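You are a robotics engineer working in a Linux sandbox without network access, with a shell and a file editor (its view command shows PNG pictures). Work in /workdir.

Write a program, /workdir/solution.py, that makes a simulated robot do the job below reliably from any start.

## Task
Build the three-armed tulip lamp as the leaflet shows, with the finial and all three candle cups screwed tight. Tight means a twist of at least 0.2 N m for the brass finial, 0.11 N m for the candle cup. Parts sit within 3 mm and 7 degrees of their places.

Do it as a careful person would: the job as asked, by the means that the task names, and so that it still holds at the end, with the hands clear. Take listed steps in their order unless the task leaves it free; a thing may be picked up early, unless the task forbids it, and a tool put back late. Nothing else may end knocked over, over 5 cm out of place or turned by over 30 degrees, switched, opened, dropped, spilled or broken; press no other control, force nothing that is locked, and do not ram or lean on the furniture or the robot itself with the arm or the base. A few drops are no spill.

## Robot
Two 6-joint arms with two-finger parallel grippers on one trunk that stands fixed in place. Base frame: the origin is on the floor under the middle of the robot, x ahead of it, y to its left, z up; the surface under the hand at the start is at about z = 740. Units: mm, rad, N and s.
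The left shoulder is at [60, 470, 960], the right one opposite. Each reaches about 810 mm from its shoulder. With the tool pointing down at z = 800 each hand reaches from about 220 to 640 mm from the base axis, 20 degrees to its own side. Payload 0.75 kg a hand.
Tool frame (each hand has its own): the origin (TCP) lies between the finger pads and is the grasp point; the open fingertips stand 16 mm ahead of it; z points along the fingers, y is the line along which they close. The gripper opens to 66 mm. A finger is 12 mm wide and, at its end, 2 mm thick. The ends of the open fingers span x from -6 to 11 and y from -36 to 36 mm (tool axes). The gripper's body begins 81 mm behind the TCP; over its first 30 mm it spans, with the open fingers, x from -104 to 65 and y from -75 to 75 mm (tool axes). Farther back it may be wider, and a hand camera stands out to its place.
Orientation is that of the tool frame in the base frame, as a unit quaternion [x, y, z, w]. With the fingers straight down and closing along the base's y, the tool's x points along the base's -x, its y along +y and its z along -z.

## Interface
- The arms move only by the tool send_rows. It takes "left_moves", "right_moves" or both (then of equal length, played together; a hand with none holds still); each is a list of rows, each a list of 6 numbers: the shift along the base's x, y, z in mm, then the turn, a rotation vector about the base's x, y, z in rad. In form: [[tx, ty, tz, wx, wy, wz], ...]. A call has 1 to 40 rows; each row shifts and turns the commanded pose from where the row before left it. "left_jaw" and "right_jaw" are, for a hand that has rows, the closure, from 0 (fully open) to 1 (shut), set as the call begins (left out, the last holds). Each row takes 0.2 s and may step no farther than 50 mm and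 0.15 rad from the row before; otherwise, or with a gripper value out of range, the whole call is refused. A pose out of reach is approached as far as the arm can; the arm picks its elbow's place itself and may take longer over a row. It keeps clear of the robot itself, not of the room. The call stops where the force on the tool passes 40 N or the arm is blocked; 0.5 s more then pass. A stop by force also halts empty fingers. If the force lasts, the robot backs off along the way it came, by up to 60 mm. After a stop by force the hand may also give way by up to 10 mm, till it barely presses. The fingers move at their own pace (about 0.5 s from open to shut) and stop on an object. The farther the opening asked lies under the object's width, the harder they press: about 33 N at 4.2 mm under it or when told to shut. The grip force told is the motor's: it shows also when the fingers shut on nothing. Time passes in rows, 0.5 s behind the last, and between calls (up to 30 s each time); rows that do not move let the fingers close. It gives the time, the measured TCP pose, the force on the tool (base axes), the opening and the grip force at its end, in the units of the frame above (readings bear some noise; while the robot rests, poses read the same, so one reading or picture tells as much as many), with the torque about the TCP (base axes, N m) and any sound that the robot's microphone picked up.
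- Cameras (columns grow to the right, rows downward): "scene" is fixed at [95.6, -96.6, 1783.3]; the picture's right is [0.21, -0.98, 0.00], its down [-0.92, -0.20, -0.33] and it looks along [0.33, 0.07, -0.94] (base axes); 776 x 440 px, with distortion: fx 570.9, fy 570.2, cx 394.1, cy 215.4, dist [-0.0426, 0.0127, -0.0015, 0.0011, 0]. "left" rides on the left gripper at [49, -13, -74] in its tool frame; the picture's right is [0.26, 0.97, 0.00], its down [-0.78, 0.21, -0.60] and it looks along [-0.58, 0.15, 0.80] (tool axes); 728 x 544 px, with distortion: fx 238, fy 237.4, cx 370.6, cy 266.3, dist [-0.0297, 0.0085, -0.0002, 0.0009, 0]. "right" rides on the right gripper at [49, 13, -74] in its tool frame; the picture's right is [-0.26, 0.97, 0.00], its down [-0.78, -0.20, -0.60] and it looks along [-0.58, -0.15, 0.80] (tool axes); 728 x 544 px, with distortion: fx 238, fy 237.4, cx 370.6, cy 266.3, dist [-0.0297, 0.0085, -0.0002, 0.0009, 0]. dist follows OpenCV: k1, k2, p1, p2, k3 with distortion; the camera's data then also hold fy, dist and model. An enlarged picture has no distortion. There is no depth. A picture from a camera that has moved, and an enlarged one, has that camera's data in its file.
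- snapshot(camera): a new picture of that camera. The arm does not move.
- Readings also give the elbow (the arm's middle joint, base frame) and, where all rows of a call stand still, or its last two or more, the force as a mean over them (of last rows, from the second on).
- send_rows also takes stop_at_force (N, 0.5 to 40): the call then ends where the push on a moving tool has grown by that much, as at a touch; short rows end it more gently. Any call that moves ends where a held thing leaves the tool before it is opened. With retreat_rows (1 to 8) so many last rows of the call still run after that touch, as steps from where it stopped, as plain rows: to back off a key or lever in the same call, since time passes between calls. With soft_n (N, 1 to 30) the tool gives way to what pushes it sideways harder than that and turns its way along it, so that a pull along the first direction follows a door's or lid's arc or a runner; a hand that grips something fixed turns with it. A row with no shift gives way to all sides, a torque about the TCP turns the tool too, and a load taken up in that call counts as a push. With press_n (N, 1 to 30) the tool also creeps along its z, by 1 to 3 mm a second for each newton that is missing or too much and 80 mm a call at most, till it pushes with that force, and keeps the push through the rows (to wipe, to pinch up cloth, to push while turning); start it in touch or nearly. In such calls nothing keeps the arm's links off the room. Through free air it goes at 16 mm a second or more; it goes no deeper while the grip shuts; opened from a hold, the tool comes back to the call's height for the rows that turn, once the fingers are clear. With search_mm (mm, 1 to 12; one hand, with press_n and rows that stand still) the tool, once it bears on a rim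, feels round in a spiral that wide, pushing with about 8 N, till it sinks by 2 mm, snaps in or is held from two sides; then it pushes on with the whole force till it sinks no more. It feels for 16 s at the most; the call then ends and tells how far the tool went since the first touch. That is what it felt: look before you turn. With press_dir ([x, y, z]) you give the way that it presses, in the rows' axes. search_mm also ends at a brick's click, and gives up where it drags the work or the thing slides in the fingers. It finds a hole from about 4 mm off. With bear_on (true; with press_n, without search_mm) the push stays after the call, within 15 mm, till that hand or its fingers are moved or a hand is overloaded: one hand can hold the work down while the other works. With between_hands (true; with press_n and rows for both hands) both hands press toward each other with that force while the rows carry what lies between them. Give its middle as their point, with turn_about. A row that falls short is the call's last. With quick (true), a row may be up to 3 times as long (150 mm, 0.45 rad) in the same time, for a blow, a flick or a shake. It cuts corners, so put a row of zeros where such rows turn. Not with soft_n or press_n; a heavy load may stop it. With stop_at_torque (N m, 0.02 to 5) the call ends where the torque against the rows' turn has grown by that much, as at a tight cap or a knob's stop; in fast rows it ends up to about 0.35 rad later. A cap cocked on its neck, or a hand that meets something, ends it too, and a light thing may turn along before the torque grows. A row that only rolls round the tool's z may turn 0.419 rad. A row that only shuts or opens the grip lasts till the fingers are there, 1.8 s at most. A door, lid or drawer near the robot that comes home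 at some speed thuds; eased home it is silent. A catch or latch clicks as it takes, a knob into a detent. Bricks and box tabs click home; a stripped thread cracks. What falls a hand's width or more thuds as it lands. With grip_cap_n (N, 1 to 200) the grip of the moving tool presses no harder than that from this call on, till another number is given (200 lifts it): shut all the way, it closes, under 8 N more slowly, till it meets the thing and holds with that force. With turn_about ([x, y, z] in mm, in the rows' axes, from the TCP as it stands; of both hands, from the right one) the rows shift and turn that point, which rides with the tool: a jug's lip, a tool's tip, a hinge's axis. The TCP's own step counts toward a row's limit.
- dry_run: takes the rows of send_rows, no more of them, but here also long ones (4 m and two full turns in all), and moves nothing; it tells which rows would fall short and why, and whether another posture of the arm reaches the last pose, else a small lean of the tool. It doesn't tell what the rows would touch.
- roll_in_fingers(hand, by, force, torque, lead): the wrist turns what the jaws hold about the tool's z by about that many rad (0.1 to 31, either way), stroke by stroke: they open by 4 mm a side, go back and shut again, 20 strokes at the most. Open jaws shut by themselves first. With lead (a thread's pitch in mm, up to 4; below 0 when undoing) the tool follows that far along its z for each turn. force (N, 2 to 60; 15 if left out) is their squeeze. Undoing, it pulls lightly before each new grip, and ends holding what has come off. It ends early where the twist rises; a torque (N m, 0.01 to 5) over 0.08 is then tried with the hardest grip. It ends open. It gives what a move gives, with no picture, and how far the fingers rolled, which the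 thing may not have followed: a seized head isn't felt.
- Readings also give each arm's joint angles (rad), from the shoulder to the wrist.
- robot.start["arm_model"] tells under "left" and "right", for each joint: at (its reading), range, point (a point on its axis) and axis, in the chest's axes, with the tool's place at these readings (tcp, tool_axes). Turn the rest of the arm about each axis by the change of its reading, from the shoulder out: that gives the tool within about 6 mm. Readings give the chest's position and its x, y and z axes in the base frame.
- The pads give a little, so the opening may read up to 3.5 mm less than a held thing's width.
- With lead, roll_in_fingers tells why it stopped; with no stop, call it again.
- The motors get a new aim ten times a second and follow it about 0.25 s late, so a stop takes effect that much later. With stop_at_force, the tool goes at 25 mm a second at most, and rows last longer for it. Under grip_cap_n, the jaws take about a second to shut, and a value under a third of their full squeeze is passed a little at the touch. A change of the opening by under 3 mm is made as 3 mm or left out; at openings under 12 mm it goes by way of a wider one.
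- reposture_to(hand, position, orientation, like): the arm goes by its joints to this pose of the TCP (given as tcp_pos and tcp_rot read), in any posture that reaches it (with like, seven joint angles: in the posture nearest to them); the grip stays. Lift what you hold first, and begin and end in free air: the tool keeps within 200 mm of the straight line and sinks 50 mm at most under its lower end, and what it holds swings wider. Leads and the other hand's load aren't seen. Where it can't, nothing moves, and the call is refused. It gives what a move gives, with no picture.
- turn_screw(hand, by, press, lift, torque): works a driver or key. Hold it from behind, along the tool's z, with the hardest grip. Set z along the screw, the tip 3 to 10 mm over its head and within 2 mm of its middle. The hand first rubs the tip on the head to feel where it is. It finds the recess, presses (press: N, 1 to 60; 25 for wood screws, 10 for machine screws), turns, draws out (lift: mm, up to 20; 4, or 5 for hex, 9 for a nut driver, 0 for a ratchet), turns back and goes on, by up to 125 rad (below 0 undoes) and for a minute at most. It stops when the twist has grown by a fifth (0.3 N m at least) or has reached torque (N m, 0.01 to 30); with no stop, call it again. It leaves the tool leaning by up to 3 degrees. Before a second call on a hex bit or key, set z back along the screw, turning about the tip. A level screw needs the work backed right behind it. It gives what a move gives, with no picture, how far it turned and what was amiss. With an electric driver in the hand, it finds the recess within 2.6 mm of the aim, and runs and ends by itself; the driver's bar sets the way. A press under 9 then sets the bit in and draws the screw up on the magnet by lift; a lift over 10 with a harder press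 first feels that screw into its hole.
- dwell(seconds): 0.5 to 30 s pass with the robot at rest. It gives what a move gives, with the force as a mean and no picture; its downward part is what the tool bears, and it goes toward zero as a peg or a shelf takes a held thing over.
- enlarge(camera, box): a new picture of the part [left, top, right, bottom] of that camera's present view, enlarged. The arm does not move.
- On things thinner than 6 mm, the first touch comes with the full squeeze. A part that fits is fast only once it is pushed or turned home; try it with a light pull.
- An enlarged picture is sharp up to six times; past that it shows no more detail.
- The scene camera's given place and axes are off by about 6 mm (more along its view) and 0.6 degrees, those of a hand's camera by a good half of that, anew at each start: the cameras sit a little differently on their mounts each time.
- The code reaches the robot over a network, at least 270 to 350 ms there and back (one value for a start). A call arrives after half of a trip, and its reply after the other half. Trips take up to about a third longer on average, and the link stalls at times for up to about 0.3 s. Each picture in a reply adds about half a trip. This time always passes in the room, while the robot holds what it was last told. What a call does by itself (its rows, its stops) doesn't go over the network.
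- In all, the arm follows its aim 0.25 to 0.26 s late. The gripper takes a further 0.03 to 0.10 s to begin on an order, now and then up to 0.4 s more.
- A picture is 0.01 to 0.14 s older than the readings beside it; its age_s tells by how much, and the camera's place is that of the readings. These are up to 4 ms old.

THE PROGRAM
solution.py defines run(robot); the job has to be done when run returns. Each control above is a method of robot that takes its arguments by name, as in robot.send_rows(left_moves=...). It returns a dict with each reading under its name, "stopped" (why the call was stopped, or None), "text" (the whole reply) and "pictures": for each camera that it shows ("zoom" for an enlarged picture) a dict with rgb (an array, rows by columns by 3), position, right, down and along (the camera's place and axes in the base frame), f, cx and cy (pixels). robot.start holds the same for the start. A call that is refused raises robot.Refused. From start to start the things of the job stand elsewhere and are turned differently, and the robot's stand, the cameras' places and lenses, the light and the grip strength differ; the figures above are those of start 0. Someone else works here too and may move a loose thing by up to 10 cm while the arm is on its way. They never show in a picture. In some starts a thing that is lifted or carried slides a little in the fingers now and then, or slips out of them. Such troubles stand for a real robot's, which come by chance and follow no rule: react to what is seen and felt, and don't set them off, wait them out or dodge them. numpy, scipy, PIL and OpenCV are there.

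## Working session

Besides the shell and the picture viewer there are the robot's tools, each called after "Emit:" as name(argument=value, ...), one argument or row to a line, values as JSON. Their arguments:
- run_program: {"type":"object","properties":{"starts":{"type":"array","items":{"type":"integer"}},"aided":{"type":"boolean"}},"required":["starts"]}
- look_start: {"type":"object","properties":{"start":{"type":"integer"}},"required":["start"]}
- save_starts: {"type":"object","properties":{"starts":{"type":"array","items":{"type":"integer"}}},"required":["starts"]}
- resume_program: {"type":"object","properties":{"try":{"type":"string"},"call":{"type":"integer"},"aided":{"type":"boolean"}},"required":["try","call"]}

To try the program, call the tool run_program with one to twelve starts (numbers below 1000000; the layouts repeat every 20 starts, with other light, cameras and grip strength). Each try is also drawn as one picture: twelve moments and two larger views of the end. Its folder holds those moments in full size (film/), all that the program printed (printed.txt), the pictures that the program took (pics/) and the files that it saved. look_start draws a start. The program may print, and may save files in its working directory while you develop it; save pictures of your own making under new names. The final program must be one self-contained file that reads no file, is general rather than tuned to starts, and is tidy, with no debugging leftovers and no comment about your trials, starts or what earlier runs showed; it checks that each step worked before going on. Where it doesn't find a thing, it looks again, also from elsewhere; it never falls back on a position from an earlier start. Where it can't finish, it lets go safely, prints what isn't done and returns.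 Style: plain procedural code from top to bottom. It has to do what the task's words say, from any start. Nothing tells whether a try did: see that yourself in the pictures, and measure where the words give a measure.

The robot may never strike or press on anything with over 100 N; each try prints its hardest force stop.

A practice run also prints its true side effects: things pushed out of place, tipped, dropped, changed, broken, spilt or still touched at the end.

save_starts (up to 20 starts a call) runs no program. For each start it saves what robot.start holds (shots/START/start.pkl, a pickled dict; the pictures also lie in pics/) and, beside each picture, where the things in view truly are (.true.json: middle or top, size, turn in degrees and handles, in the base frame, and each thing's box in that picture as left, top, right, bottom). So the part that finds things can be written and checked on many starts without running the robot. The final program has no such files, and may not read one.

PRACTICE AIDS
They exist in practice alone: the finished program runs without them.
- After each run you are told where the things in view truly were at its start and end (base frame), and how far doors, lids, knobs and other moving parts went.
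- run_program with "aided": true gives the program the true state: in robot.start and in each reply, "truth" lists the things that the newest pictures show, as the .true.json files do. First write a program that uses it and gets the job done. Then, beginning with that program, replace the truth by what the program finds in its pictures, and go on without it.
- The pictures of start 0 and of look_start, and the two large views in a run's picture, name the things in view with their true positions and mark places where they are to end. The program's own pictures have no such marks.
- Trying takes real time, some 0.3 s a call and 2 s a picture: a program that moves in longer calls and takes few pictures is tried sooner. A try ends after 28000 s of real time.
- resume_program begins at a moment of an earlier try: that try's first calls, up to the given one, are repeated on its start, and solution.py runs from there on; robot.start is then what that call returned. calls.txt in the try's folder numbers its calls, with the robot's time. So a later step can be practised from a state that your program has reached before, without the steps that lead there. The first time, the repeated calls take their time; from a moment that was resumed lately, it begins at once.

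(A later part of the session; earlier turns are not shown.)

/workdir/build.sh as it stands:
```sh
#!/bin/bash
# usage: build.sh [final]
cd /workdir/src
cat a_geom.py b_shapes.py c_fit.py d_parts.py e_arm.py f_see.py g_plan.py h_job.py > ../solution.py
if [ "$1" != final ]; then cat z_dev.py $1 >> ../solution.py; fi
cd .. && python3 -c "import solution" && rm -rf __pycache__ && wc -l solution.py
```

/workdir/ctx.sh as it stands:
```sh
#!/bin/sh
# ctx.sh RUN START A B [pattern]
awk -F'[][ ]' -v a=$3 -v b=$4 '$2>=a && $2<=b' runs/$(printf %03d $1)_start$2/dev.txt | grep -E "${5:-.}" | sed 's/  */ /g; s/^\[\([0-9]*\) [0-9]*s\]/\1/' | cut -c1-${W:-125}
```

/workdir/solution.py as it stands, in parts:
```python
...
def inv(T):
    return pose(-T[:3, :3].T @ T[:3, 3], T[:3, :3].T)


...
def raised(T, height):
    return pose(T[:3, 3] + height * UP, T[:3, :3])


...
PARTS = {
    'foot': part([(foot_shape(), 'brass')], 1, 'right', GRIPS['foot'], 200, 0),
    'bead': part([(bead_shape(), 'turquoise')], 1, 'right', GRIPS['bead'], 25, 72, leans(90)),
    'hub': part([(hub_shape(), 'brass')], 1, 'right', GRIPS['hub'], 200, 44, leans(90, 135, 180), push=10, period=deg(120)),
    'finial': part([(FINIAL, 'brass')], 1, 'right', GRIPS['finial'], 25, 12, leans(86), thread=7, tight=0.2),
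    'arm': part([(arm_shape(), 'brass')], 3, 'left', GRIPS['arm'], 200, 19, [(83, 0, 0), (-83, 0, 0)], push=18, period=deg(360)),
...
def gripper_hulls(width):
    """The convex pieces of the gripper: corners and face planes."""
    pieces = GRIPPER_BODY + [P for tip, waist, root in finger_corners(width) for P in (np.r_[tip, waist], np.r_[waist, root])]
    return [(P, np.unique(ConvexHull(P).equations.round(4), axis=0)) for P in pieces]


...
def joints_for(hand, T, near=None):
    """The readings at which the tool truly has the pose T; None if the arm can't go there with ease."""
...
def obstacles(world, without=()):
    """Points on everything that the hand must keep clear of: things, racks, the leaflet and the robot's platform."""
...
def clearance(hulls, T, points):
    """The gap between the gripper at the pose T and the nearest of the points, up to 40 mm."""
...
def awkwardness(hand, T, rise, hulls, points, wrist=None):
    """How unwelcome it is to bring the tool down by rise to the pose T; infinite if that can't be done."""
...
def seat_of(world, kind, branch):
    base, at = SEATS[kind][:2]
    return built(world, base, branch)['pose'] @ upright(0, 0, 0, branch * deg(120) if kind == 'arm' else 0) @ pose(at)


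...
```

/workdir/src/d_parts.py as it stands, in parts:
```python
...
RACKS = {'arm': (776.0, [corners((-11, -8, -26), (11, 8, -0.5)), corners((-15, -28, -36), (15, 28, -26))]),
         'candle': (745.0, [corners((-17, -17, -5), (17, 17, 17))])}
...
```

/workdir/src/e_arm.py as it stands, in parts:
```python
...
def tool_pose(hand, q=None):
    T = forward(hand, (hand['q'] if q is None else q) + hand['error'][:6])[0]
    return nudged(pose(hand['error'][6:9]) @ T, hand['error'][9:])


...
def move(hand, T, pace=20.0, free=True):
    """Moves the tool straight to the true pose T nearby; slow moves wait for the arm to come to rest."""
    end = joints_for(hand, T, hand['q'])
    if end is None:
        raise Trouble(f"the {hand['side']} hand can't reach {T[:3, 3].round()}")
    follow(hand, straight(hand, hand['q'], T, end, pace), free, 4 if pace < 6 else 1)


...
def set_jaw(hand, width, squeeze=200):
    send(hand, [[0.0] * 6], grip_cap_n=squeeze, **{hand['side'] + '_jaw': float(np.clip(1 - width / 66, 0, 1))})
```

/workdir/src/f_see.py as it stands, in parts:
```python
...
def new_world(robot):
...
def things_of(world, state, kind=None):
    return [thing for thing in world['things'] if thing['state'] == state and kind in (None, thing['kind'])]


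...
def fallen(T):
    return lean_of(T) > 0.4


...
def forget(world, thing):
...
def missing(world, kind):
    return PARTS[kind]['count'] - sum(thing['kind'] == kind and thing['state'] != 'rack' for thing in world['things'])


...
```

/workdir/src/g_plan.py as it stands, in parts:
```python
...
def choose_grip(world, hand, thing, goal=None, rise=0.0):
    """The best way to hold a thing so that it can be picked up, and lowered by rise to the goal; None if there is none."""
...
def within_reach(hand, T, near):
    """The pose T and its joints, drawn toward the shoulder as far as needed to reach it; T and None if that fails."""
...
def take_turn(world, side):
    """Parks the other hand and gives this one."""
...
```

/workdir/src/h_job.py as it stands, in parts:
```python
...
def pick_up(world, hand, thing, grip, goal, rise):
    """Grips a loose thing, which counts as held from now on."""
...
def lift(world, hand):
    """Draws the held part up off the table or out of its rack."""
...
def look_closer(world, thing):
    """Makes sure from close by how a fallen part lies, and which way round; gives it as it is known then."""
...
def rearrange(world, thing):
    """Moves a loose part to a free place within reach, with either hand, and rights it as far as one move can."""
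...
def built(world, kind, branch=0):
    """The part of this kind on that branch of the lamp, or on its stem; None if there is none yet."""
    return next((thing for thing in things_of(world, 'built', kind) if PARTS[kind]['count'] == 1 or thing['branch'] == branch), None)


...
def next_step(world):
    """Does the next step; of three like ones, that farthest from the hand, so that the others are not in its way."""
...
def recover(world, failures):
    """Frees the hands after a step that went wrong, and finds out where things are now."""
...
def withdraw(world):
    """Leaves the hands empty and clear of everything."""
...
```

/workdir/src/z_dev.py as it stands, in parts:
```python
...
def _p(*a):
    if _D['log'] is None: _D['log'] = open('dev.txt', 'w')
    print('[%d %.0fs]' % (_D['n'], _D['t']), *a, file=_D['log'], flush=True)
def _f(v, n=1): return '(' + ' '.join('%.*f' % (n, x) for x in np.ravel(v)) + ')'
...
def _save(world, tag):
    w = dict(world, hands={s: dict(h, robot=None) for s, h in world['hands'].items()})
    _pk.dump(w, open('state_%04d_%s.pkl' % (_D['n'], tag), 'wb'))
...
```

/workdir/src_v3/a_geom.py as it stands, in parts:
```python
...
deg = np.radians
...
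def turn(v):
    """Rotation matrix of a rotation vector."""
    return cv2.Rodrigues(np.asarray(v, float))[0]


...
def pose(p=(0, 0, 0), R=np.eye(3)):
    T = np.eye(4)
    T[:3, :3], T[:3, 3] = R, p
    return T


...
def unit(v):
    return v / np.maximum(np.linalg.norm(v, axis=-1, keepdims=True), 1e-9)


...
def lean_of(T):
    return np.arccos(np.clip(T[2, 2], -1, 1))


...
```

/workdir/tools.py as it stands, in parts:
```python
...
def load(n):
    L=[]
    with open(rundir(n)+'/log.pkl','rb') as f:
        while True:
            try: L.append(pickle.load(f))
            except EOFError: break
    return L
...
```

Emit:
resume_program(
  try="022_start9",
  call=389,
  aided=true,
)

```text
start 9: the program ran to its end; ended at 861 s after 27 calls; force stops 0; side effects: laleh arm1 is still touched; picture: runs/024_start9/film.png
truly, at the start (base frame, mm): lamp foot middle [417.0, -79.0, 806.0], turned -87.0 degrees; turquoise bead middle [261.0, -274.0, 754.0], turned -58.0 degrees; lamp hub middle [227.0, -383.0, 756.0], turned -124.0 degrees; lamp arm middle [210.0, 165.0, 782.0], turned -90.0 degrees; drip pan middle [269.0, 45.0, 746.0], turned -113.0 degrees; short candle middle [480.0, 240.0, 780.0], turned -90.0 degrees; tulip shade middle [526.0, -273.0, 790.0], turned -118.0 degrees; lamp arm middle [265.0, 165.0, 782.0], turned -90.0 degrees; drip pan middle [420.0, 163.0, 746.0], turned -92.0 degrees; short candle middle [480.0, 180.0, 780.0], turned -90.0 degrees; tulip shade middle [423.0, -320.0, 790.0], turned -108.0 degrees; lamp arm middle [320.0, 165.0, 782.0], turned -90.0 degrees; drip pan middle [292.0, 314.0, 746.0], turned -84.0 degrees; short candle middle [480.0, 120.0, 780.0], turned -90.0 degrees; tulip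 shade middle [414.0, -496.0, 790.0], turned -97.0 degrees; brass finial middle [281.0, -461.0, 764.0], turned -105.0 degrees
truly, at the end (base frame, mm): lamp foot middle [268.0, -36.0, 806.0], turned -91.0 degrees; turquoise bead middle [268.0, -36.0, 814.0], turned 31.0 degrees; lamp hub middle [273.0, -34.0, 844.0], turned -75.0 degrees; lamp arm middle [210.0, 165.0, 782.0], turned -90.0 degrees; drip pan middle [403.0, 314.0, 746.0], turned -106.0 degrees; short candle middle [480.0, 240.0, 780.0], turned -90.0 degrees; tulip shade middle [526.0, -273.0, 790.0], turned -118.0 degrees; lamp arm middle [264.0, 163.0, 800.0], turned -90.0 degrees; drip pan middle [420.0, 163.0, 746.0], turned -92.0 degrees; short candle middle [480.0, 180.0, 780.0], turned -90.0 degrees; tulip shade middle [423.0, -320.0, 790.0], turned -108.0 degrees; lamp arm middle [320.0, 165.0, 782.0], turned -90.0 degrees; drip pan middle [292.0, 314.0, 746.0], turned -84.0 degrees; short candle middle [480.0, 120.0, 780.0], turned -90.0 degrees; tulip shade middle [414.0, -496.0, 790.0], turned -97.0 degrees; brass finial middle [268.0, -36.0, 884.0], turned 127.0 degrees
_ in range(3): next_step(world)
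                       ~~~~~~~~~^^^^^^^
  File "solution.py", line 1975, in next_step
    mount(world, kind, max(branches, key=lambda k: np.linalg.norm(seat_of(world, kind, k)[:3, 3] - shoulder)))
    ~~~~~^^^^^^^^^^^^^^^^^^^^^^^^^^^^^^^^^^^^^^^^^^^^^^^^^^^^^^^^^^^^^^^^^^^^^^^^^^^^^^^^^^^^^^^^^^^^^^^^^^^^^
  File "solution.py", line 2156, in w
    r = fn(*a, **k)
  File "solution.py", line 1857, in mount
    insert(world, hand, branch)
    ~~~~~~^^^^^^^^^^^^^^^^^^^^^
  File "solution.py", line 1717, in insert
    raise Trouble(f'the {kind} is held so that it cannot be put in its place')
<run_path>.Trouble: the arm is held so that it cannot be put in its place
```

```bash
cd /workdir; W=120 ./ctx.sh 24 9 0 2000 "GRIP|TROUBLE|BUILT|REACHED|PUT"
```

```text
392 GRIP left arm (265 164 781) lean 1 cost 0.0 tool lean 1 cpu 0.5
416 TROUBLE the arm is held so that it cannot be put in its place
```

```bash
cd /workdir; ./build.sh; W=120 ./ctx.sh 24 9 405 416 ; cat > t25.py <<'E'
import pickle,glob,sys
from solution import *
w=pickle.load(open(sorted(glob.glob('runs/024_start9/state_*lifted_arm*'))[-1],'rb'));h=w['hands']['left']
pts=obstacles(w)
for b in range(3):
  seat=seat_of(w,'arm',b)
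  for name,G in [('held',inv(h['held']['pose']))]+[('c%.1f'%g['cost'],g['pose']) for g in PARTS['arm']['grips'][:24]]:
    T=seat@G; hl=gripper_hulls(10.5,22.5)
    lo=joints_for(h,T);hi=joints_for(h,raised(T,40))
    if b==1 or name=='held': print(b,name,T[:3,3].round(),'gap %.1f'%min(clearance(hl,raised(T,x),pts) for x in (0,13,26,40)),None if lo is None else lo.round(2),None if hi is None else hi[2].round(2),'%.1f'%awkwardness(h,T,40,hl,pts))
E
python3 t25.py
```

```text
2191 solution.py
405 move l 3 free (264.8 192.7 794.3) miss (0.73 -0.90 1.03)(-5 -5 0) F (-3 4 5)
406 move l 4 free (264.8 192.7 811.3) miss (0.73 -1.27 -0.89)(-6 -6 -3) F (-1 3 -8)
407 move l 3 free (264.8 192.7 804.3) miss (0.13 0.33 -0.70)(0 7 3) F (2 -3 6)
408 move l 3 free (264.8 192.7 799.3) miss (0.70 -0.48 0.91)(-6 2 3) F (-3 3 4)
409 move l 2 free (264.8 192.7 794.3) miss (-0.10 0.79 -0.07)(-1 5 -1) F (1 -3 6)
412 fit#8 412 arm check_grip z2.3 sh0.66 n251 su1.8 (0.67 0.25 0.65)(6 -2 -1)
412 fit#9 412 arm check_grip z2.3 sh0.66 n251 su0.6 (0.68 0.26 0.68)(7 -1 -1)
413 TRUTH lamp arm (265 165 791) yaw -90.0 tilt 1
413 move l 3 touch (264.6 193.4 804.4) miss (-0.14 0.42 2.06)(-1 -1 -1) F (-2 -2 -11)
414 TRUTH lamp arm (265 164 787) yaw -89.0 tilt 4
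414 move l 4 touch (264.6 193.4 814.4) miss (0.05 -1.35 2.39)(-6 -3 -0) F (-2 1 -11)
415 TRUTH lamp arm (264 164 799) yaw -90.0 tilt 4
415 move l 4 touch (264.6 193.4 826.4) miss (0.48 -1.14 2.69)(-10 -6 0) F (0 3 -11)
416 fit#10 416 arm check_grip z2.3 sh0.22 n200 su1.3 (-0.11 -0.22 0.11)(-8 5 3)
416 fit#11 416 arm check_grip z2.3 sh0.71 n173 su3.4 (3.44 0.47 -10.83)(21 48 4)
416 TROUBLE the arm is held so that it cannot be put in its place
416 Traceback (most recent call last):
0 held [246. -17. 876.] gap 1.3 [ 1.21  0.7   1.13 -0.02  1.35 -2.7 ] 1.05 inf
1 held [258. -60. 876.] gap 1.3 [ 1.21  0.83  0.88  0.02  1.39 -0.62] 0.78 inf
1 c0.0 [257. -64. 866.] gap 2.5 [ 1.23  0.89  0.81 -0.02  1.43 -0.58] 0.7 10.2
1 c0.9 [257. -62. 867.] gap -0.9 [ 1.19  0.75  1.08  0.09  1.16 -0.66] 1.01 inf
1 c0.9 [256. -66. 865.] gap 1.6 None None inf
1 c1.6 [258. -57. 866.] gap 0.2 [ 1.22  0.85  0.87 -0.02  1.4   2.55] 0.78 inf
1 c1.7 [258. -60. 867.] gap -2.7 [ 1.15  0.65  1.28  0.25  0.93 -0.8 ] 1.23 inf
1 c1.7 [256. -68. 864.] gap 1.5 None None inf
1 c2.4 [258. -59. 867.] gap 1.6 None None inf
1 c2.4 [259. -56. 865.] gap -2.4 [1.18 0.73 1.12 0.1  1.14 2.47] 1.05 inf
1 c2.6 [258. -58. 866.] gap -2.8 [ 1.1   0.59  1.45  0.49  0.74 -1.02] 1.4 inf
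1 c3.3 [257. -61. 867.] gap 1.2 None None inf
1 c3.3 [259. -54. 864.] gap -2.8 [1.14 0.64 1.32 0.26 0.91 2.33] 1.26 inf
1 c3.5 [259. -56. 866.] gap -3.4 [ 1.06  0.56  1.58  0.84  0.62 -1.38] 1.55 inf
1 c4.2 [257. -63. 866.] gap 1.0 None None inf
1 c5.1 [256. -65. 866.] gap 0.6 None None inf
1 c14.0 [255. -69. 880.] gap 8.4 [ 1.23  0.9   0.73 -0.02  1.49 -0.58] 0.6 6.4
1 c14.9 [256. -67. 880.] gap 4.4 [ 1.19  0.75  1.02  0.09  1.21 -0.65] 0.94 6.4
1 c14.9 [255. -71. 879.] gap 12.9 None None inf
1 c15.6 [257. -62. 880.] gap 5.6 [ 1.22  0.87  0.8  -0.02  1.46  2.55] 0.68 7.2
1 c15.7 [257. -70. 879.] gap 8.5 None None inf
1 c15.7 [253. -69. 879.] gap 8.5 [ 1.29  0.8   0.94 -0.17  1.3  -0.49] 0.85 4.2
1 c15.7 [256. -65. 880.] gap 1.3 [ 1.15  0.65  1.24  0.24  0.97 -0.77] 1.18 inf
1 c15.7 [254. -72. 878.] gap 12.0 None None inf
1 c16.4 [257. -64. 880.] gap 9.5 None None inf
1 c16.4 [258. -60. 879.] gap 1.6 [1.18 0.73 1.07 0.09 1.18 2.48] 0.99 11.4
2 held [289. -28. 876.] gap 0.6 [ 1.16  0.75  1.03 -0.06  1.32  1.45] 0.95 inf
```

```bash
cd /workdir; cat > src/x5.py <<'E'
# practice harness: let go of each kind of part in the air, then find and right it
_KINDS = ['cup', 'candle', 'pan', 'finial', 'hub', 'bead', 'arm', 'shade']
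def _drop(world, hand, rng, tilt):
    T = raised(tool_pose(hand), rng.uniform(10, 80))
    if hand['held']['kind'] == 'shade': T = raised(tool_pose(hand), 5)
    T = pose(T[:3, 3] + (hand['held']['kind'] in RACKS) * np.array([0, 0, 30.]), turn(tilt * unit(rng.normal(size=3) * (1, 1, 0))) @ T[:3, :3])
    try: move(hand, within_reach(hand, T, hand['q'])[0], 12)
    except Trouble: pass
    kind = hand['held']['kind']
    _p('DROP', kind, _f((tool_pose(hand) @ hand['held']['pose'])[:3, 3], 0), 'tilt %.0f' % np.degrees(tilt))
    forget(world, hand['held']); hand['held'] = None
    set_jaw(hand, 66); hand['robot'].dwell(seconds=3)
def _right(world, kind, old):
    for failures in range(1, 5):
        try:
            recover(world, failures)
            new = [t for t in things_of(world, 'loose', kind) if fallen(t['pose'])]
            if missing(world, kind): _p('RESULT', kind, 'not found'); print(kind, 'not found'); return
            if not new: _p('RESULT', kind, 'upright'); print(kind, 'upright', failures); return
            thing = look_closer(world, new[0]); lean = np.degrees(lean_of(thing['pose']))
            for _ in range(4):
                if not fallen(thing['pose']): _p('RESULT', kind, 'righted'); print(kind, 'righted from %.0f' % lean, failures); return
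                thing = rearrange(world, thing)
        except (Trouble, hand_refused(world)) as t: print(' ', t)
    _p('RESULT', kind, 'failed'); print(kind, 'FAILED')
def hand_refused(world): return world['hands']['left']['robot'].Refused
def _harness(world, kinds, seed):
    rng = np.random.default_rng(seed)
    for kind in kinds:
        try:
            thing = min([t for t in things_of(world, 'loose', kind) if not fallen(t['pose'])], key=lambda t: rng.random())
            hand = take_turn(world, PARTS[kind]['side']); grip = choose_grip(world, hand, thing)
            if not grip: print(kind, 'no grip'); continue
            pick_up(world, hand, thing, grip, None, 0); lift(world, hand)
            _drop(world, hand, rng, deg(rng.choice([20, 35, 50])))
        except Trouble as t: print(' ', t)
        except ValueError: continue
        _save(world, 'dropped_' + kind)
        _right(world, kind, None)
    withdraw(world)
def _run(robot):
    world = new_world(robot)
    for n in range(3):
        try:
            if n: recover(world, n)
            while not built(world, 'foot'): next_step(world)
            break
        except Trouble as t: print(t)
    _harness(world, _KINDS, int(abs(robot.start['left_tcp_pos'][0]) * 10))
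E
./build.sh x5.py
```

```text
2240 solution.py
```

Emit:
run_program(
  starts=[1,4,8],
  aided=true,
)

```text
start 1: the program ran to its end; ended at 3305 s after 1195 calls; force stops 0; side effects: laleh hub is still touched; picture: runs/025_start1/film.png
truly, at the start (base frame, mm): lamp foot middle [412.0, -101.0, 806.0], turned -109.0 degrees; turquoise bead middle [232.0, -290.0, 754.0], turned -123.0 degrees; lamp hub middle [266.0, -444.0, 756.0], turned -103.0 degrees; lamp arm middle [260.0, 115.0, 782.0], turned -90.0 degrees; drip pan middle [550.0, 7.0, 746.0], turned -88.0 degrees; short candle middle [530.0, 190.0, 780.0], turned -90.0 degrees; tulip shade middle [395.0, -268.0, 790.0], turned -59.0 degrees; lamp arm middle [315.0, 115.0, 782.0], turned -90.0 degrees; drip pan middle [469.0, 116.0, 746.0], turned -64.0 degrees; short candle middle [530.0, 130.0, 780.0], turned -90.0 degrees; tulip shade middle [639.0, -406.0, 790.0], turned -52.0 degrees; lamp arm middle [370.0, 115.0, 782.0], turned -90.0 degrees; drip pan middle [433.0, 253.0, 746.0], turned -118.0 degrees; short candle middle [530.0, 70.0, 780.0], turned -90.0 degrees; tulip shade middle [475.0, -534.0, 790.0], turned -79.0 degrees; brass finial middle [306.0, -558.0, 764.0], turned -114.0 degrees
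truly, at the end (base frame, mm): lamp foot middle [262.0, -32.0, 806.0], turned -99.0 degrees; turquoise bead middle [232.0, -293.0, 754.0], turned -122.0 degrees; lamp hub middle [187.0, -452.0, 763.0], turned 0.0 degrees; lamp arm middle [285.0, 249.0, 747.0], turned -61.0 degrees; drip pan middle [550.0, 7.0, 746.0], turned -88.0 degrees; short candle middle [530.0, 190.0, 780.0], turned -90.0 degrees; tulip shade middle [395.0, -268.0, 790.0], turned -59.0 degrees; lamp arm middle [315.0, 115.0, 783.0], turned -89.0 degrees; drip pan middle [469.0, 115.0, 746.0], turned -64.0 degrees; short candle middle [474.0, 126.0, 760.0], turned -11.0 degrees; tulip shade middle [639.0, -406.0, 790.0], turned -52.0 degrees; lamp arm middle [370.0, 115.0, 782.0], turned -90.0 degrees; drip pan middle [404.0, 264.0, 746.0], turned -96.0 degrees; short candle middle [530.0, 70.0, 780.0], turned -90.0 degrees; tulip shade middle [537.0, -296.0, 790.0], turned 18.0 degrees; brass finial middle [446.0, -389.0, 764.0], turned 99.0 degrees
missing {} t 177.2 calls 83 cpu 54
cup righted from 56 1
  the candle is no longer where it was
  the fingers have not closed on the candle
candle not found
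pan upright 1
finial righted from 81 1
  there is no way to take the hub
  the right hand is blocked
  the right hand is blocked
  the right hand is blocked
hub FAILED
bead upright 1
  the arm has not stayed where it was put
  there is no way to take the arm
  there is no way to take the arm
  there is no way to take the arm
arm FAILED
shade righted from 88 1
missing {} t 3305.3 calls 1195 cpu 1023

start 4: the program ran to its end; ended at 2364 s after 876 calls; force stops 0; side effects: none; picture: runs/025_start4/film.png
truly, at the start (base frame, mm): lamp foot middle [393.0, -78.0, 806.0], turned -67.0 degrees; turquoise bead middle [235.0, -187.0, 754.0], turned -51.0 degrees; lamp hub middle [288.0, -400.0, 756.0], turned -88.0 degrees; lamp arm middle [260.0, 165.0, 782.0], turned -90.0 degrees; drip pan middle [329.0, 63.0, 746.0], turned -119.0 degrees; short candle middle [530.0, 240.0, 780.0], turned -90.0 degrees; tulip shade middle [538.0, -231.0, 790.0], turned -101.0 degrees; lamp arm middle [315.0, 165.0, 782.0], turned -90.0 degrees; drip pan middle [448.0, 87.0, 746.0], turned -116.0 degrees; short candle middle [530.0, 180.0, 780.0], turned -90.0 degrees; tulip shade middle [493.0, -323.0, 790.0], turned -95.0 degrees; lamp arm middle [370.0, 165.0, 782.0], turned -90.0 degrees; drip pan middle [344.0, 304.0, 746.0], turned -81.0 degrees; short candle middle [530.0, 120.0, 780.0], turned -90.0 degrees; tulip shade middle [627.0, -404.0, 790.0], turned -105.0 degrees; brass finial middle [260.0, -513.0, 764.0], turned -82.0 degrees
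truly, at the end (base frame, mm): lamp foot middle [343.0, -90.0, 806.0], turned -76.0 degrees; turquoise bead middle [206.0, -98.0, 754.0], turned 88.0 degrees; lamp hub middle [326.0, -381.0, 756.0], turned -39.0 degrees; lamp arm middle [260.0, 165.0, 782.0], turned -90.0 degrees; drip pan middle [454.0, 301.0, 746.0], turned 158.0 degrees; short candle middle [530.0, 240.0, 780.0], turned -90.0 degrees; tulip shade middle [477.0, -267.0, 768.0], turned -61.0 degrees; lamp arm middle [332.0, 167.0, 763.0], turned -123.0 degrees; drip pan middle [448.0, 87.0, 746.0], turned -116.0 degrees; short candle middle [254.0, 287.0, 775.0], turned -168.0 degrees; tulip shade middle [493.0, -323.0, 790.0], turned -95.0 degrees; lamp arm middle [370.0, 165.0, 783.0], turned -90.0 degrees; drip pan middle [344.0, 304.0, 746.0], turned -81.0 degrees; short candle middle [530.0, 120.0, 780.0], turned -90.0 degrees; tulip shade middle [627.0, -404.0, 790.0], turned -105.0 degrees; brass finial middle [355.0, -509.0, 764.0], turned 55.0 degrees
missing {} t 113.5 calls 50 cpu 26
cup upright 1
  the left hand can't reach [255. 295. 787.]
  the left hand can't reach [255. 295. 791.]
  the left hand can't reach [255. 295. 791.]
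  the left hand can't reach [255. 295. 787.]
candle FAILED
  the fingers have not closed on the pan
pan upright 1
finial righted from 91 1
hub upright 1
bead upright 1
arm not found
  the shade is no longer where it was
  there is no way to take the shade
  there is no way to take the shade
  there is no way to take the shade
shade FAILED
missing {} t 2363.5 calls 876 cpu 586

start 8: the program ran to its end; ended at 2239 s after 1013 calls; force stops 0; side effects: none; picture: runs/025_start8/film.png
truly, at the start (base frame, mm): lamp foot middle [396.0, -92.0, 806.0], turned -89.0 degrees; turquoise bead middle [228.0, -167.0, 754.0], turned -64.0 degrees; lamp hub middle [251.0, -384.0, 756.0], turned -75.0 degrees; lamp arm middle [210.0, 165.0, 782.0], turned -90.0 degrees; drip pan middle [532.0, -15.0, 746.0], turned -91.0 degrees; short candle middle [480.0, 240.0, 780.0], turned -90.0 degrees; tulip shade middle [561.0, -222.0, 790.0], turned -82.0 degrees; lamp arm middle [265.0, 165.0, 782.0], turned -90.0 degrees; drip pan middle [400.0, 203.0, 746.0], turned -85.0 degrees; short candle middle [480.0, 180.0, 780.0], turned -90.0 degrees; tulip shade middle [511.0, -377.0, 790.0], turned -122.0 degrees; lamp arm middle [320.0, 165.0, 782.0], turned -90.0 degrees; drip pan middle [410.0, 299.0, 746.0], turned -72.0 degrees; short candle middle [480.0, 120.0, 780.0], turned -90.0 degrees; tulip shade middle [459.0, -480.0, 790.0], turned -72.0 degrees; brass finial middle [324.0, -541.0, 764.0], turned -61.0 degrees
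truly, at the end (base frame, mm): lamp foot middle [266.0, -34.0, 806.0], turned -92.0 degrees; turquoise bead middle [219.0, -130.0, 754.0], turned 89.0 degrees; lamp hub middle [285.0, -391.0, 756.0], turned -55.0 degrees; lamp arm middle [210.0, 165.0, 782.0], turned -90.0 degrees; drip pan middle [532.0, -15.0, 746.0], turned -91.0 degrees; short candle middle [580.0, 277.0, 750.0], turned 24.0 degrees; tulip shade middle [566.0, -184.0, 790.0], turned -83.0 degrees; lamp arm middle [265.0, 165.0, 782.0], turned -90.0 degrees; drip pan middle [386.0, 215.0, 746.0], turned -65.0 degrees; short candle middle [480.0, 180.0, 780.0], turned -90.0 degrees; tulip shade middle [511.0, -377.0, 790.0], turned -122.0 degrees; lamp arm middle [302.0, 294.0, 747.0], turned -16.0 degrees; drip pan middle [410.0, 299.0, 746.0], turned -72.0 degrees; short candle middle [480.0, 120.0, 780.0], turned -79.0 degrees; tulip shade middle [459.0, -480.0, 790.0], turned -72.0 degrees; brass finial middle [300.0, -541.0, 764.0], turned -174.0 degrees
missing {} t 161.1 calls 71 cpu 52
cup upright 1
  there is no way to take the candle
  there is no way to take the candle
  there is no way to take the candle
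  there is no way to take the candle
candle FAILED
pan upright 1
finial righted from 81 1
hub upright 1
bead upright 1
  the arm has not stayed where it was put
  the arm has not stayed where it was put
  the arm has not stayed where it was put
  the arm has not stayed where it was put
arm FAILED
shade upright 1
missing {} t 2239.0 calls 1013 cpu 326
```

```bash
cd /workdir; cat > ev.sh <<'E'
#!/bin/bash
# ev.sh RUN START A B [name]: events, with repeats folded and only the last of a series of TRUTH lines
W=${W:-110} ./ctx.sh $1 $2 $3 $4 "DROP|RESULT|TROUBLE|FOUND|PUT|GRIP|REPLY|SHIFT|SITE|REACHED|TRUTH.*(${5:-zzz})" | awk '
/TRUTH/ {t=$0; next}
/GRIP.*None/ {n++; g=$0; next}
{ if (t!="") print t; t=""; if (n) print g " x" n; n=0; print }
END { if (t!="") print t; if (n) print g " x" n }'
E
chmod +x ev.sh; ./ev.sh 25 1 83 800 "candle|hub"
```

```text
83 SITE (265.00 -35.00 0.26)
85 GRIP right foot (420 -106 806) lean 0 cost 0.0 tool lean 0 cpu 0.3
122 GRIP right cup (385 -376 759) lean 0 cost 0.0 tool lean 0 cpu 0.2
142 DROP cup (396 -371 835) tilt 20
147 FOUND cup (365 -330 760) lean 56 axis (-0.38 0.74 0.56)
152 FOUND cup (365 -331 760) lean 56 axis (-0.38 0.74 0.56)
155 GRIP right cup (365 -331 760) lean 56 None cpu 1.1 x3
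161 GRIP right cup (365 -331 760) lean 56 cost 25.0 tool lean 23 cpu 1.3
207 PUT cup (491 -377 760) lean 56
209 GRIP right cup (491 -377 760) lean 56 cost 10.5 tool lean 19 cpu 0.4
251 PUT cup (415 -142 759) lean 0
251 RESULT cup righted
255 GRIP left candle (537 122 782) lean 0 cost 0.9 tool lean 10 cpu 0.6
279 TRUTH short candle (505 153 921) yaw -91.0 tilt 20
279 DROP candle (513 157 888) tilt 20
280 TRUTH short candle (474 126 760) yaw -11.0 tilt 101
358 FOUND candle (481 508 750) lean 90 axis (-1.00 0.03 -0.00)
362 TROUBLE the candle is no longer where it was
366 FOUND candle (409 514 746) lean 94 axis (-1.00 0.03 -0.06)
373 FOUND candle (350 515 750) lean 89 axis (1.00 -0.03 0.01)
376 GRIP left candle (350 515 750) lean 89 cost 25.0 tool lean 34 cpu 1.7
390 TROUBLE the fingers have not closed on the candle
492 RESULT candle not found
495 GRIP left pan (443 246 746) lean 0 cost 0.0 tool lean 0 cpu 0.2
514 DROP pan (422 255 818) tilt 50
521 FOUND pan (415 257 746) lean 0 axis (0.00 -0.00 1.00)
616 RESULT pan upright
618 GRIP right finial (301 -564 764) lean 0 cost 0.0 tool lean 0 cpu 0.2
639 DROP finial (295 -573 796) tilt 20
644 FOUND finial (320 -594 754) lean 81 axis (0.93 -0.32 0.16)
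740 FOUND finial (321 -596 754) lean 81 axis (0.93 -0.32 0.15)
742 GRIP right finial (321 -596 754) lean 81 cost 10.5 tool lean 43 cpu 0.2
787 PUT finial (445 -397 764) lean 0
787 RESULT finial righted
789 GRIP right hub (258 -446 756) lean 0 cost 0.0 tool lean 0 cpu 0.0
```

```bash
cd /workdir; ./ev.sh 25 1 789 1200 "hub|arm"; echo; ./ev.sh 25 4 40 900 "foot|candle|arm|shade"
```

```text
789 GRIP right hub (258 -446 756) lean 0 cost 0.0 tool lean 0 cpu 0.0
810 TRUTH lamp hub (269 -444 813) yaw -105.0 tilt 35
810 DROP hub (253 -444 804) tilt 35
811 TRUTH lamp hub (189 -455 764) yaw 13.0 tilt 93
871 FOUND candle (480 509 750) lean 91 axis (-1.00 0.03 -0.01)
877 FOUND hub (188 -455 762) lean 91 axis (0.19 -0.98 -0.02)
878 REPLY {'right hand out of re': "row 20 (row 20: the arm would meet the robot's body; short by 7.0 mm and 0
879 REPLY {'right hand out of re': "row 4 (row 4: the arm would meet the robot's body; short by 5.0 mm and 0.0
882 FOUND hub (187 -456 761) lean 91 axis (0.20 -0.98 -0.02)
888 GRIP right hub (187 -456 761) lean 91 None cpu 0.3 x6
888 TROUBLE there is no way to take the hub
896 REPLY {'right hand out of re': "row 6 (row 6: the arm would meet the robot's body; short by 8.0 mm and 0.0
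897 REPLY {'right hand out of re': "row 5 (row 5: the arm would meet the robot's body; short by 4.0 mm and 0.0
898 REPLY {'right hand out of re': "row 3 (row 3: the arm would meet the robot's body; short by 5.0 mm and 0.0
898 TROUBLE the right hand is blocked
904 TRUTH lamp hub (189 -453 764) yaw 11.0 tilt 90
904 REPLY {'right hand out of re': "row 40 (row 40: the arm would meet the robot's body; short by 5.0 mm and 0
905 REPLY {'right hand out of re': "row 3 (row 3: the arm would meet the robot's body; short by 7.0 mm and 0.0
906 REPLY {'right hand out of re': "row 3 (row 3: the arm would meet the robot's body; short by 5.0 mm and 0.0
906 TROUBLE the right hand is blocked
913 REPLY {'right hand out of re': "row 7 (row 7: the arm would meet the robot's body; short by 5.0 mm and 0.0
914 REPLY {'right hand out of re': "row 3 (row 3: the arm would meet the robot's body; short by 6.0 mm and 0.0
915 REPLY {'right hand out of re': "row 5 (row 5: the arm would meet the robot's body; short by 4.0 mm and 0.0
915 TROUBLE the right hand is blocked
915 RESULT hub failed
917 GRIP right bead (232 -293 754) lean 0 cost 0.0 tool lean 0 cpu 0.6
938 TROUBLE the right hand can't reach [ 228. -294. 836.]
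938 DROP bead (231 -294 773) tilt 50
944 FOUND bead (231 -296 754) lean 0 axis (0.00 0.00 1.00)
946 RESULT bead upright
949 GRIP left arm (267 111 782) lean 0 cost 0.0 tool lean 0 cpu 0.2
970 TRUTH lamp arm (255 120 878) yaw -90.0 tilt 20
970 DROP arm (265 153 885) tilt 20
971 TRUTH lamp arm (280 82 747) yaw 73.0 tilt 83
975 FOUND arm (288 78 748) lean 82 axis (-0.94 0.31 0.14)
982 FOUND pan (477 108 746) lean 0 axis (0.00 -0.00 1.00)
986 FOUND arm (289 79 748) lean 82 axis (-0.94 0.31 0.14)
992 GRIP left arm (289 79 748) lean 82 None cpu 0.3 x5
995 GRIP left arm (289 79 748) lean 82 cost 25.8 tool lean 7 cpu 0.3
1033 TRUTH lamp hub (187 -452 762) yaw 0.0 tilt 90
1039 TROUBLE the arm has not stayed where it was put
1043 FOUND arm (296 245 748) lean 83 axis (0.88 0.47 0.13)
1049 FOUND arm (296 245 748) lean 84 axis (0.88 0.46 0.11)
1064 GRIP right arm (296 245 748) lean 84 None cpu 0.3 x14
1064 TROUBLE there is no way to take the arm
1074 FOUND arm (296 246 748) lean 84 axis (0.88 0.47 0.11)
1089 GRIP right arm (296 246 748) lean 84 None cpu 0.3 x14
1089 TROUBLE there is no way to take the arm
1100 FOUND arm (295 245 749) lean 83 axis (0.88 0.46 0.13)
1116 GRIP right arm (295 245 749) lean 83 None cpu 0.3 x14
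1116 TROUBLE there is no way to take the arm
1116 RESULT arm failed
1118 GRIP right shade (471 -543 790) lean 0 cost 0.0 tool lean 0 cpu 0.2
1139 DROP shade (419 -525 795) tilt 35
1144 FOUND shade (517 -558 769) lean 89 axis (0.94 -0.33 0.02)
1149 FOUND shade (517 -558 770) lean 88 axis (0.94 -0.33 0.03)
1152 GRIP right shade (517 -558 770) lean 88 cost 25.0 tool lean 28 cpu 1.1
1190 PUT shade (538 -305 790) lean 0
1190 RESULT shade righted

50 SITE (265.00 -35.00 0.26)
53 GRIP left pan (325 59 746) lean 0 cost 0.0 tool lean 0 cpu 1.1
94 PUT pan (448 299 746) lean 0
97 GRIP right foot (390 -74 806) lean 0 cost 0.0 tool lean 0 cpu 0.3
114 TRUTH lamp foot (267 -39 806) yaw -74.0 tilt 0
125 GRIP right cup (284 -285 759) lean 0 cost 0.0 tool lean 0 cpu 0.2
127 TRUTH lamp foot (343 -90 806) yaw -76.0 tilt 0
145 DROP cup (294 -288 840) tilt 20
153 FOUND cup (334 -299 759) lean 0 axis (-0.00 0.00 1.00)
155 RESULT cup upright
158 GRIP left candle (526 180 782) lean 0 cost 0.0 tool lean 0 cpu 0.2
182 TRUTH short candle (485 216 894) yaw -90.0 tilt 34
182 DROP candle (480 236 866) tilt 35
183 TRUTH short candle (486 179 750) yaw -178.0 tilt 90
202 FOUND candle (483 175 749) lean 91 axis (0.05 -1.00 -0.02)
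208 FOUND candle (482 176 750) lean 90 axis (0.05 -1.00 -0.01)
215 GRIP right candle (482 176 750) lean 90 None cpu 0.5 x6
218 GRIP left candle (482 176 750) lean 90 cost 25.0 tool lean 15 cpu 0.6
248 TRUTH short candle (256 286 750) yaw 46.0 tilt 90
256 PUT candle (249 284 750) lean 90
263 GRIP right candle (249 284 750) lean 90 None cpu 0.5 x6
266 GRIP left candle (249 284 750) lean 90 cost 25.0 tool lean 15 cpu 0.6
296 TRUTH short candle (452 211 751) yaw 56.0 tilt 90
303 PUT candle (447 210 750) lean 90
305 GRIP left candle (447 210 750) lean 90 cost 25.0 tool lean 29 cpu 1.1
337 TRUTH short candle (255 288 775) yaw -168.0 tilt 1
337 TROUBLE the left hand can't reach [255. 295. 787.]
348 TRUTH short candle (255 288 779) yaw -168.0 tilt 1
348 TROUBLE the left hand can't reach [255. 295. 791.]
357 TRUTH short candle (255 288 791) yaw -168.0 tilt 1
359 TROUBLE the left hand can't reach [255. 295. 791.]
371 TRUTH short candle (255 288 775) yaw -168.0 tilt 2
371 TROUBLE the left hand can't reach [255. 295. 787.]
371 RESULT candle failed
373 GRIP left pan (445 86 746) lean 0 cost 0.0 tool lean 0 cpu 0.2
381 GRIP left pan (445 86 746) lean 0 cost 0.0 tool lean 0 cpu 0.3
389 TROUBLE the fingers have not closed on the pan
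402 FOUND candle (250 286 782) lean 0 axis (0.00 -0.00 1.00)
403 RESULT pan upright
405 GRIP right finial (261 -514 764) lean 0 cost 0.0 tool lean 0 cpu 0.2
431 DROP finial (273 -496 803) tilt 50
437 FOUND finial (210 -585 752) lean 88 axis (0.59 0.81 0.03)
443 FOUND finial (209 -584 752) lean 91 axis (0.58 0.81 -0.01)
449 GRIP right finial (209 -584 752) lean 91 cost 25.0 tool lean 51 cpu 1.5
464 GRIP right finial (209 -584 753) lean 92 cost 25.0 tool lean 47 cpu 1.4
474 REPLY {'right hand out of re': "row 1 (row 1: the arm would meet the robot's body; short by 9.0 mm and 0.0
477 REPLY {'right hand out of re': "row 3 (row 3: the arm would meet the robot's body; short by 4.0 mm and 0.0
506 PUT finial (356 -509 764) lean 0
506 RESULT finial righted
508 GRIP right hub (282 -401 756) lean 0 cost 0.0 tool lean 0 cpu 0.0
528 DROP hub (288 -405 800) tilt 20
533 FOUND hub (322 -386 756) lean 0 axis (0.00 0.00 1.00)
535 RESULT hub upright
537 GRIP right bead (233 -187 754) lean 0 cost 0.0 tool lean 0 cpu 0.2
558 DROP bead (232 -178 840) tilt 20
563 FOUND bead (204 -100 754) lean 0 axis (-0.00 0.00 1.00)
565 RESULT bead upright
568 GRIP left arm (311 163 782) lean 0 cost 0.0 tool lean 0 cpu 0.2
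586 TRUTH lamp arm (313 165 813) yaw -90.0 tilt 1
587 TROUBLE the left hand can't reach [309. 191. 916.]
587 DROP arm (309 198 807) tilt 50
588 TRUTH lamp arm (332 167 763) yaw -123.0 tilt 71
656 RESULT arm not found
658 GRIP right shade (536 -231 790) lean 0 cost 0.0 tool lean 0 cpu 0.2
678 TRUTH tulip shade (552 -222 831) yaw -99.0 tilt 20
678 DROP shade (565 -213 784) tilt 20
680 TRUTH tulip shade (477 -267 768) yaw -61.0 tilt 89
724 FOUND shade (475 -267 769) lean 88 axis (-0.86 -0.51 0.04)
751 TROUBLE the shade is no longer where it was
796 FOUND shade (476 -267 769) lean 88 axis (-0.86 -0.51 0.04)
822 FOUND shade (476 -267 768) lean 89 axis (-0.86 -0.51 0.02)
828 GRIP right shade (476 -267 768) lean 89 None cpu 0.7 x6
828 TROUBLE there is no way to take the shade
850 FOUND arm (334 163 748) lean 74 axis (0.71 -0.65 0.27)
854 FOUND shade (476 -267 769) lean 89 axis (-0.86 -0.51 0.02)
860 GRIP right shade (476 -267 769) lean 89 None cpu 0.7 x6
860 TROUBLE there is no way to take the shade
867 FOUND shade (476 -267 769) lean 89 axis (-0.86 -0.51 0.02)
873 GRIP right shade (476 -267 769) lean 89 None cpu 0.7 x6
873 TROUBLE there is no way to take the shade
873 RESULT shade failed
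```

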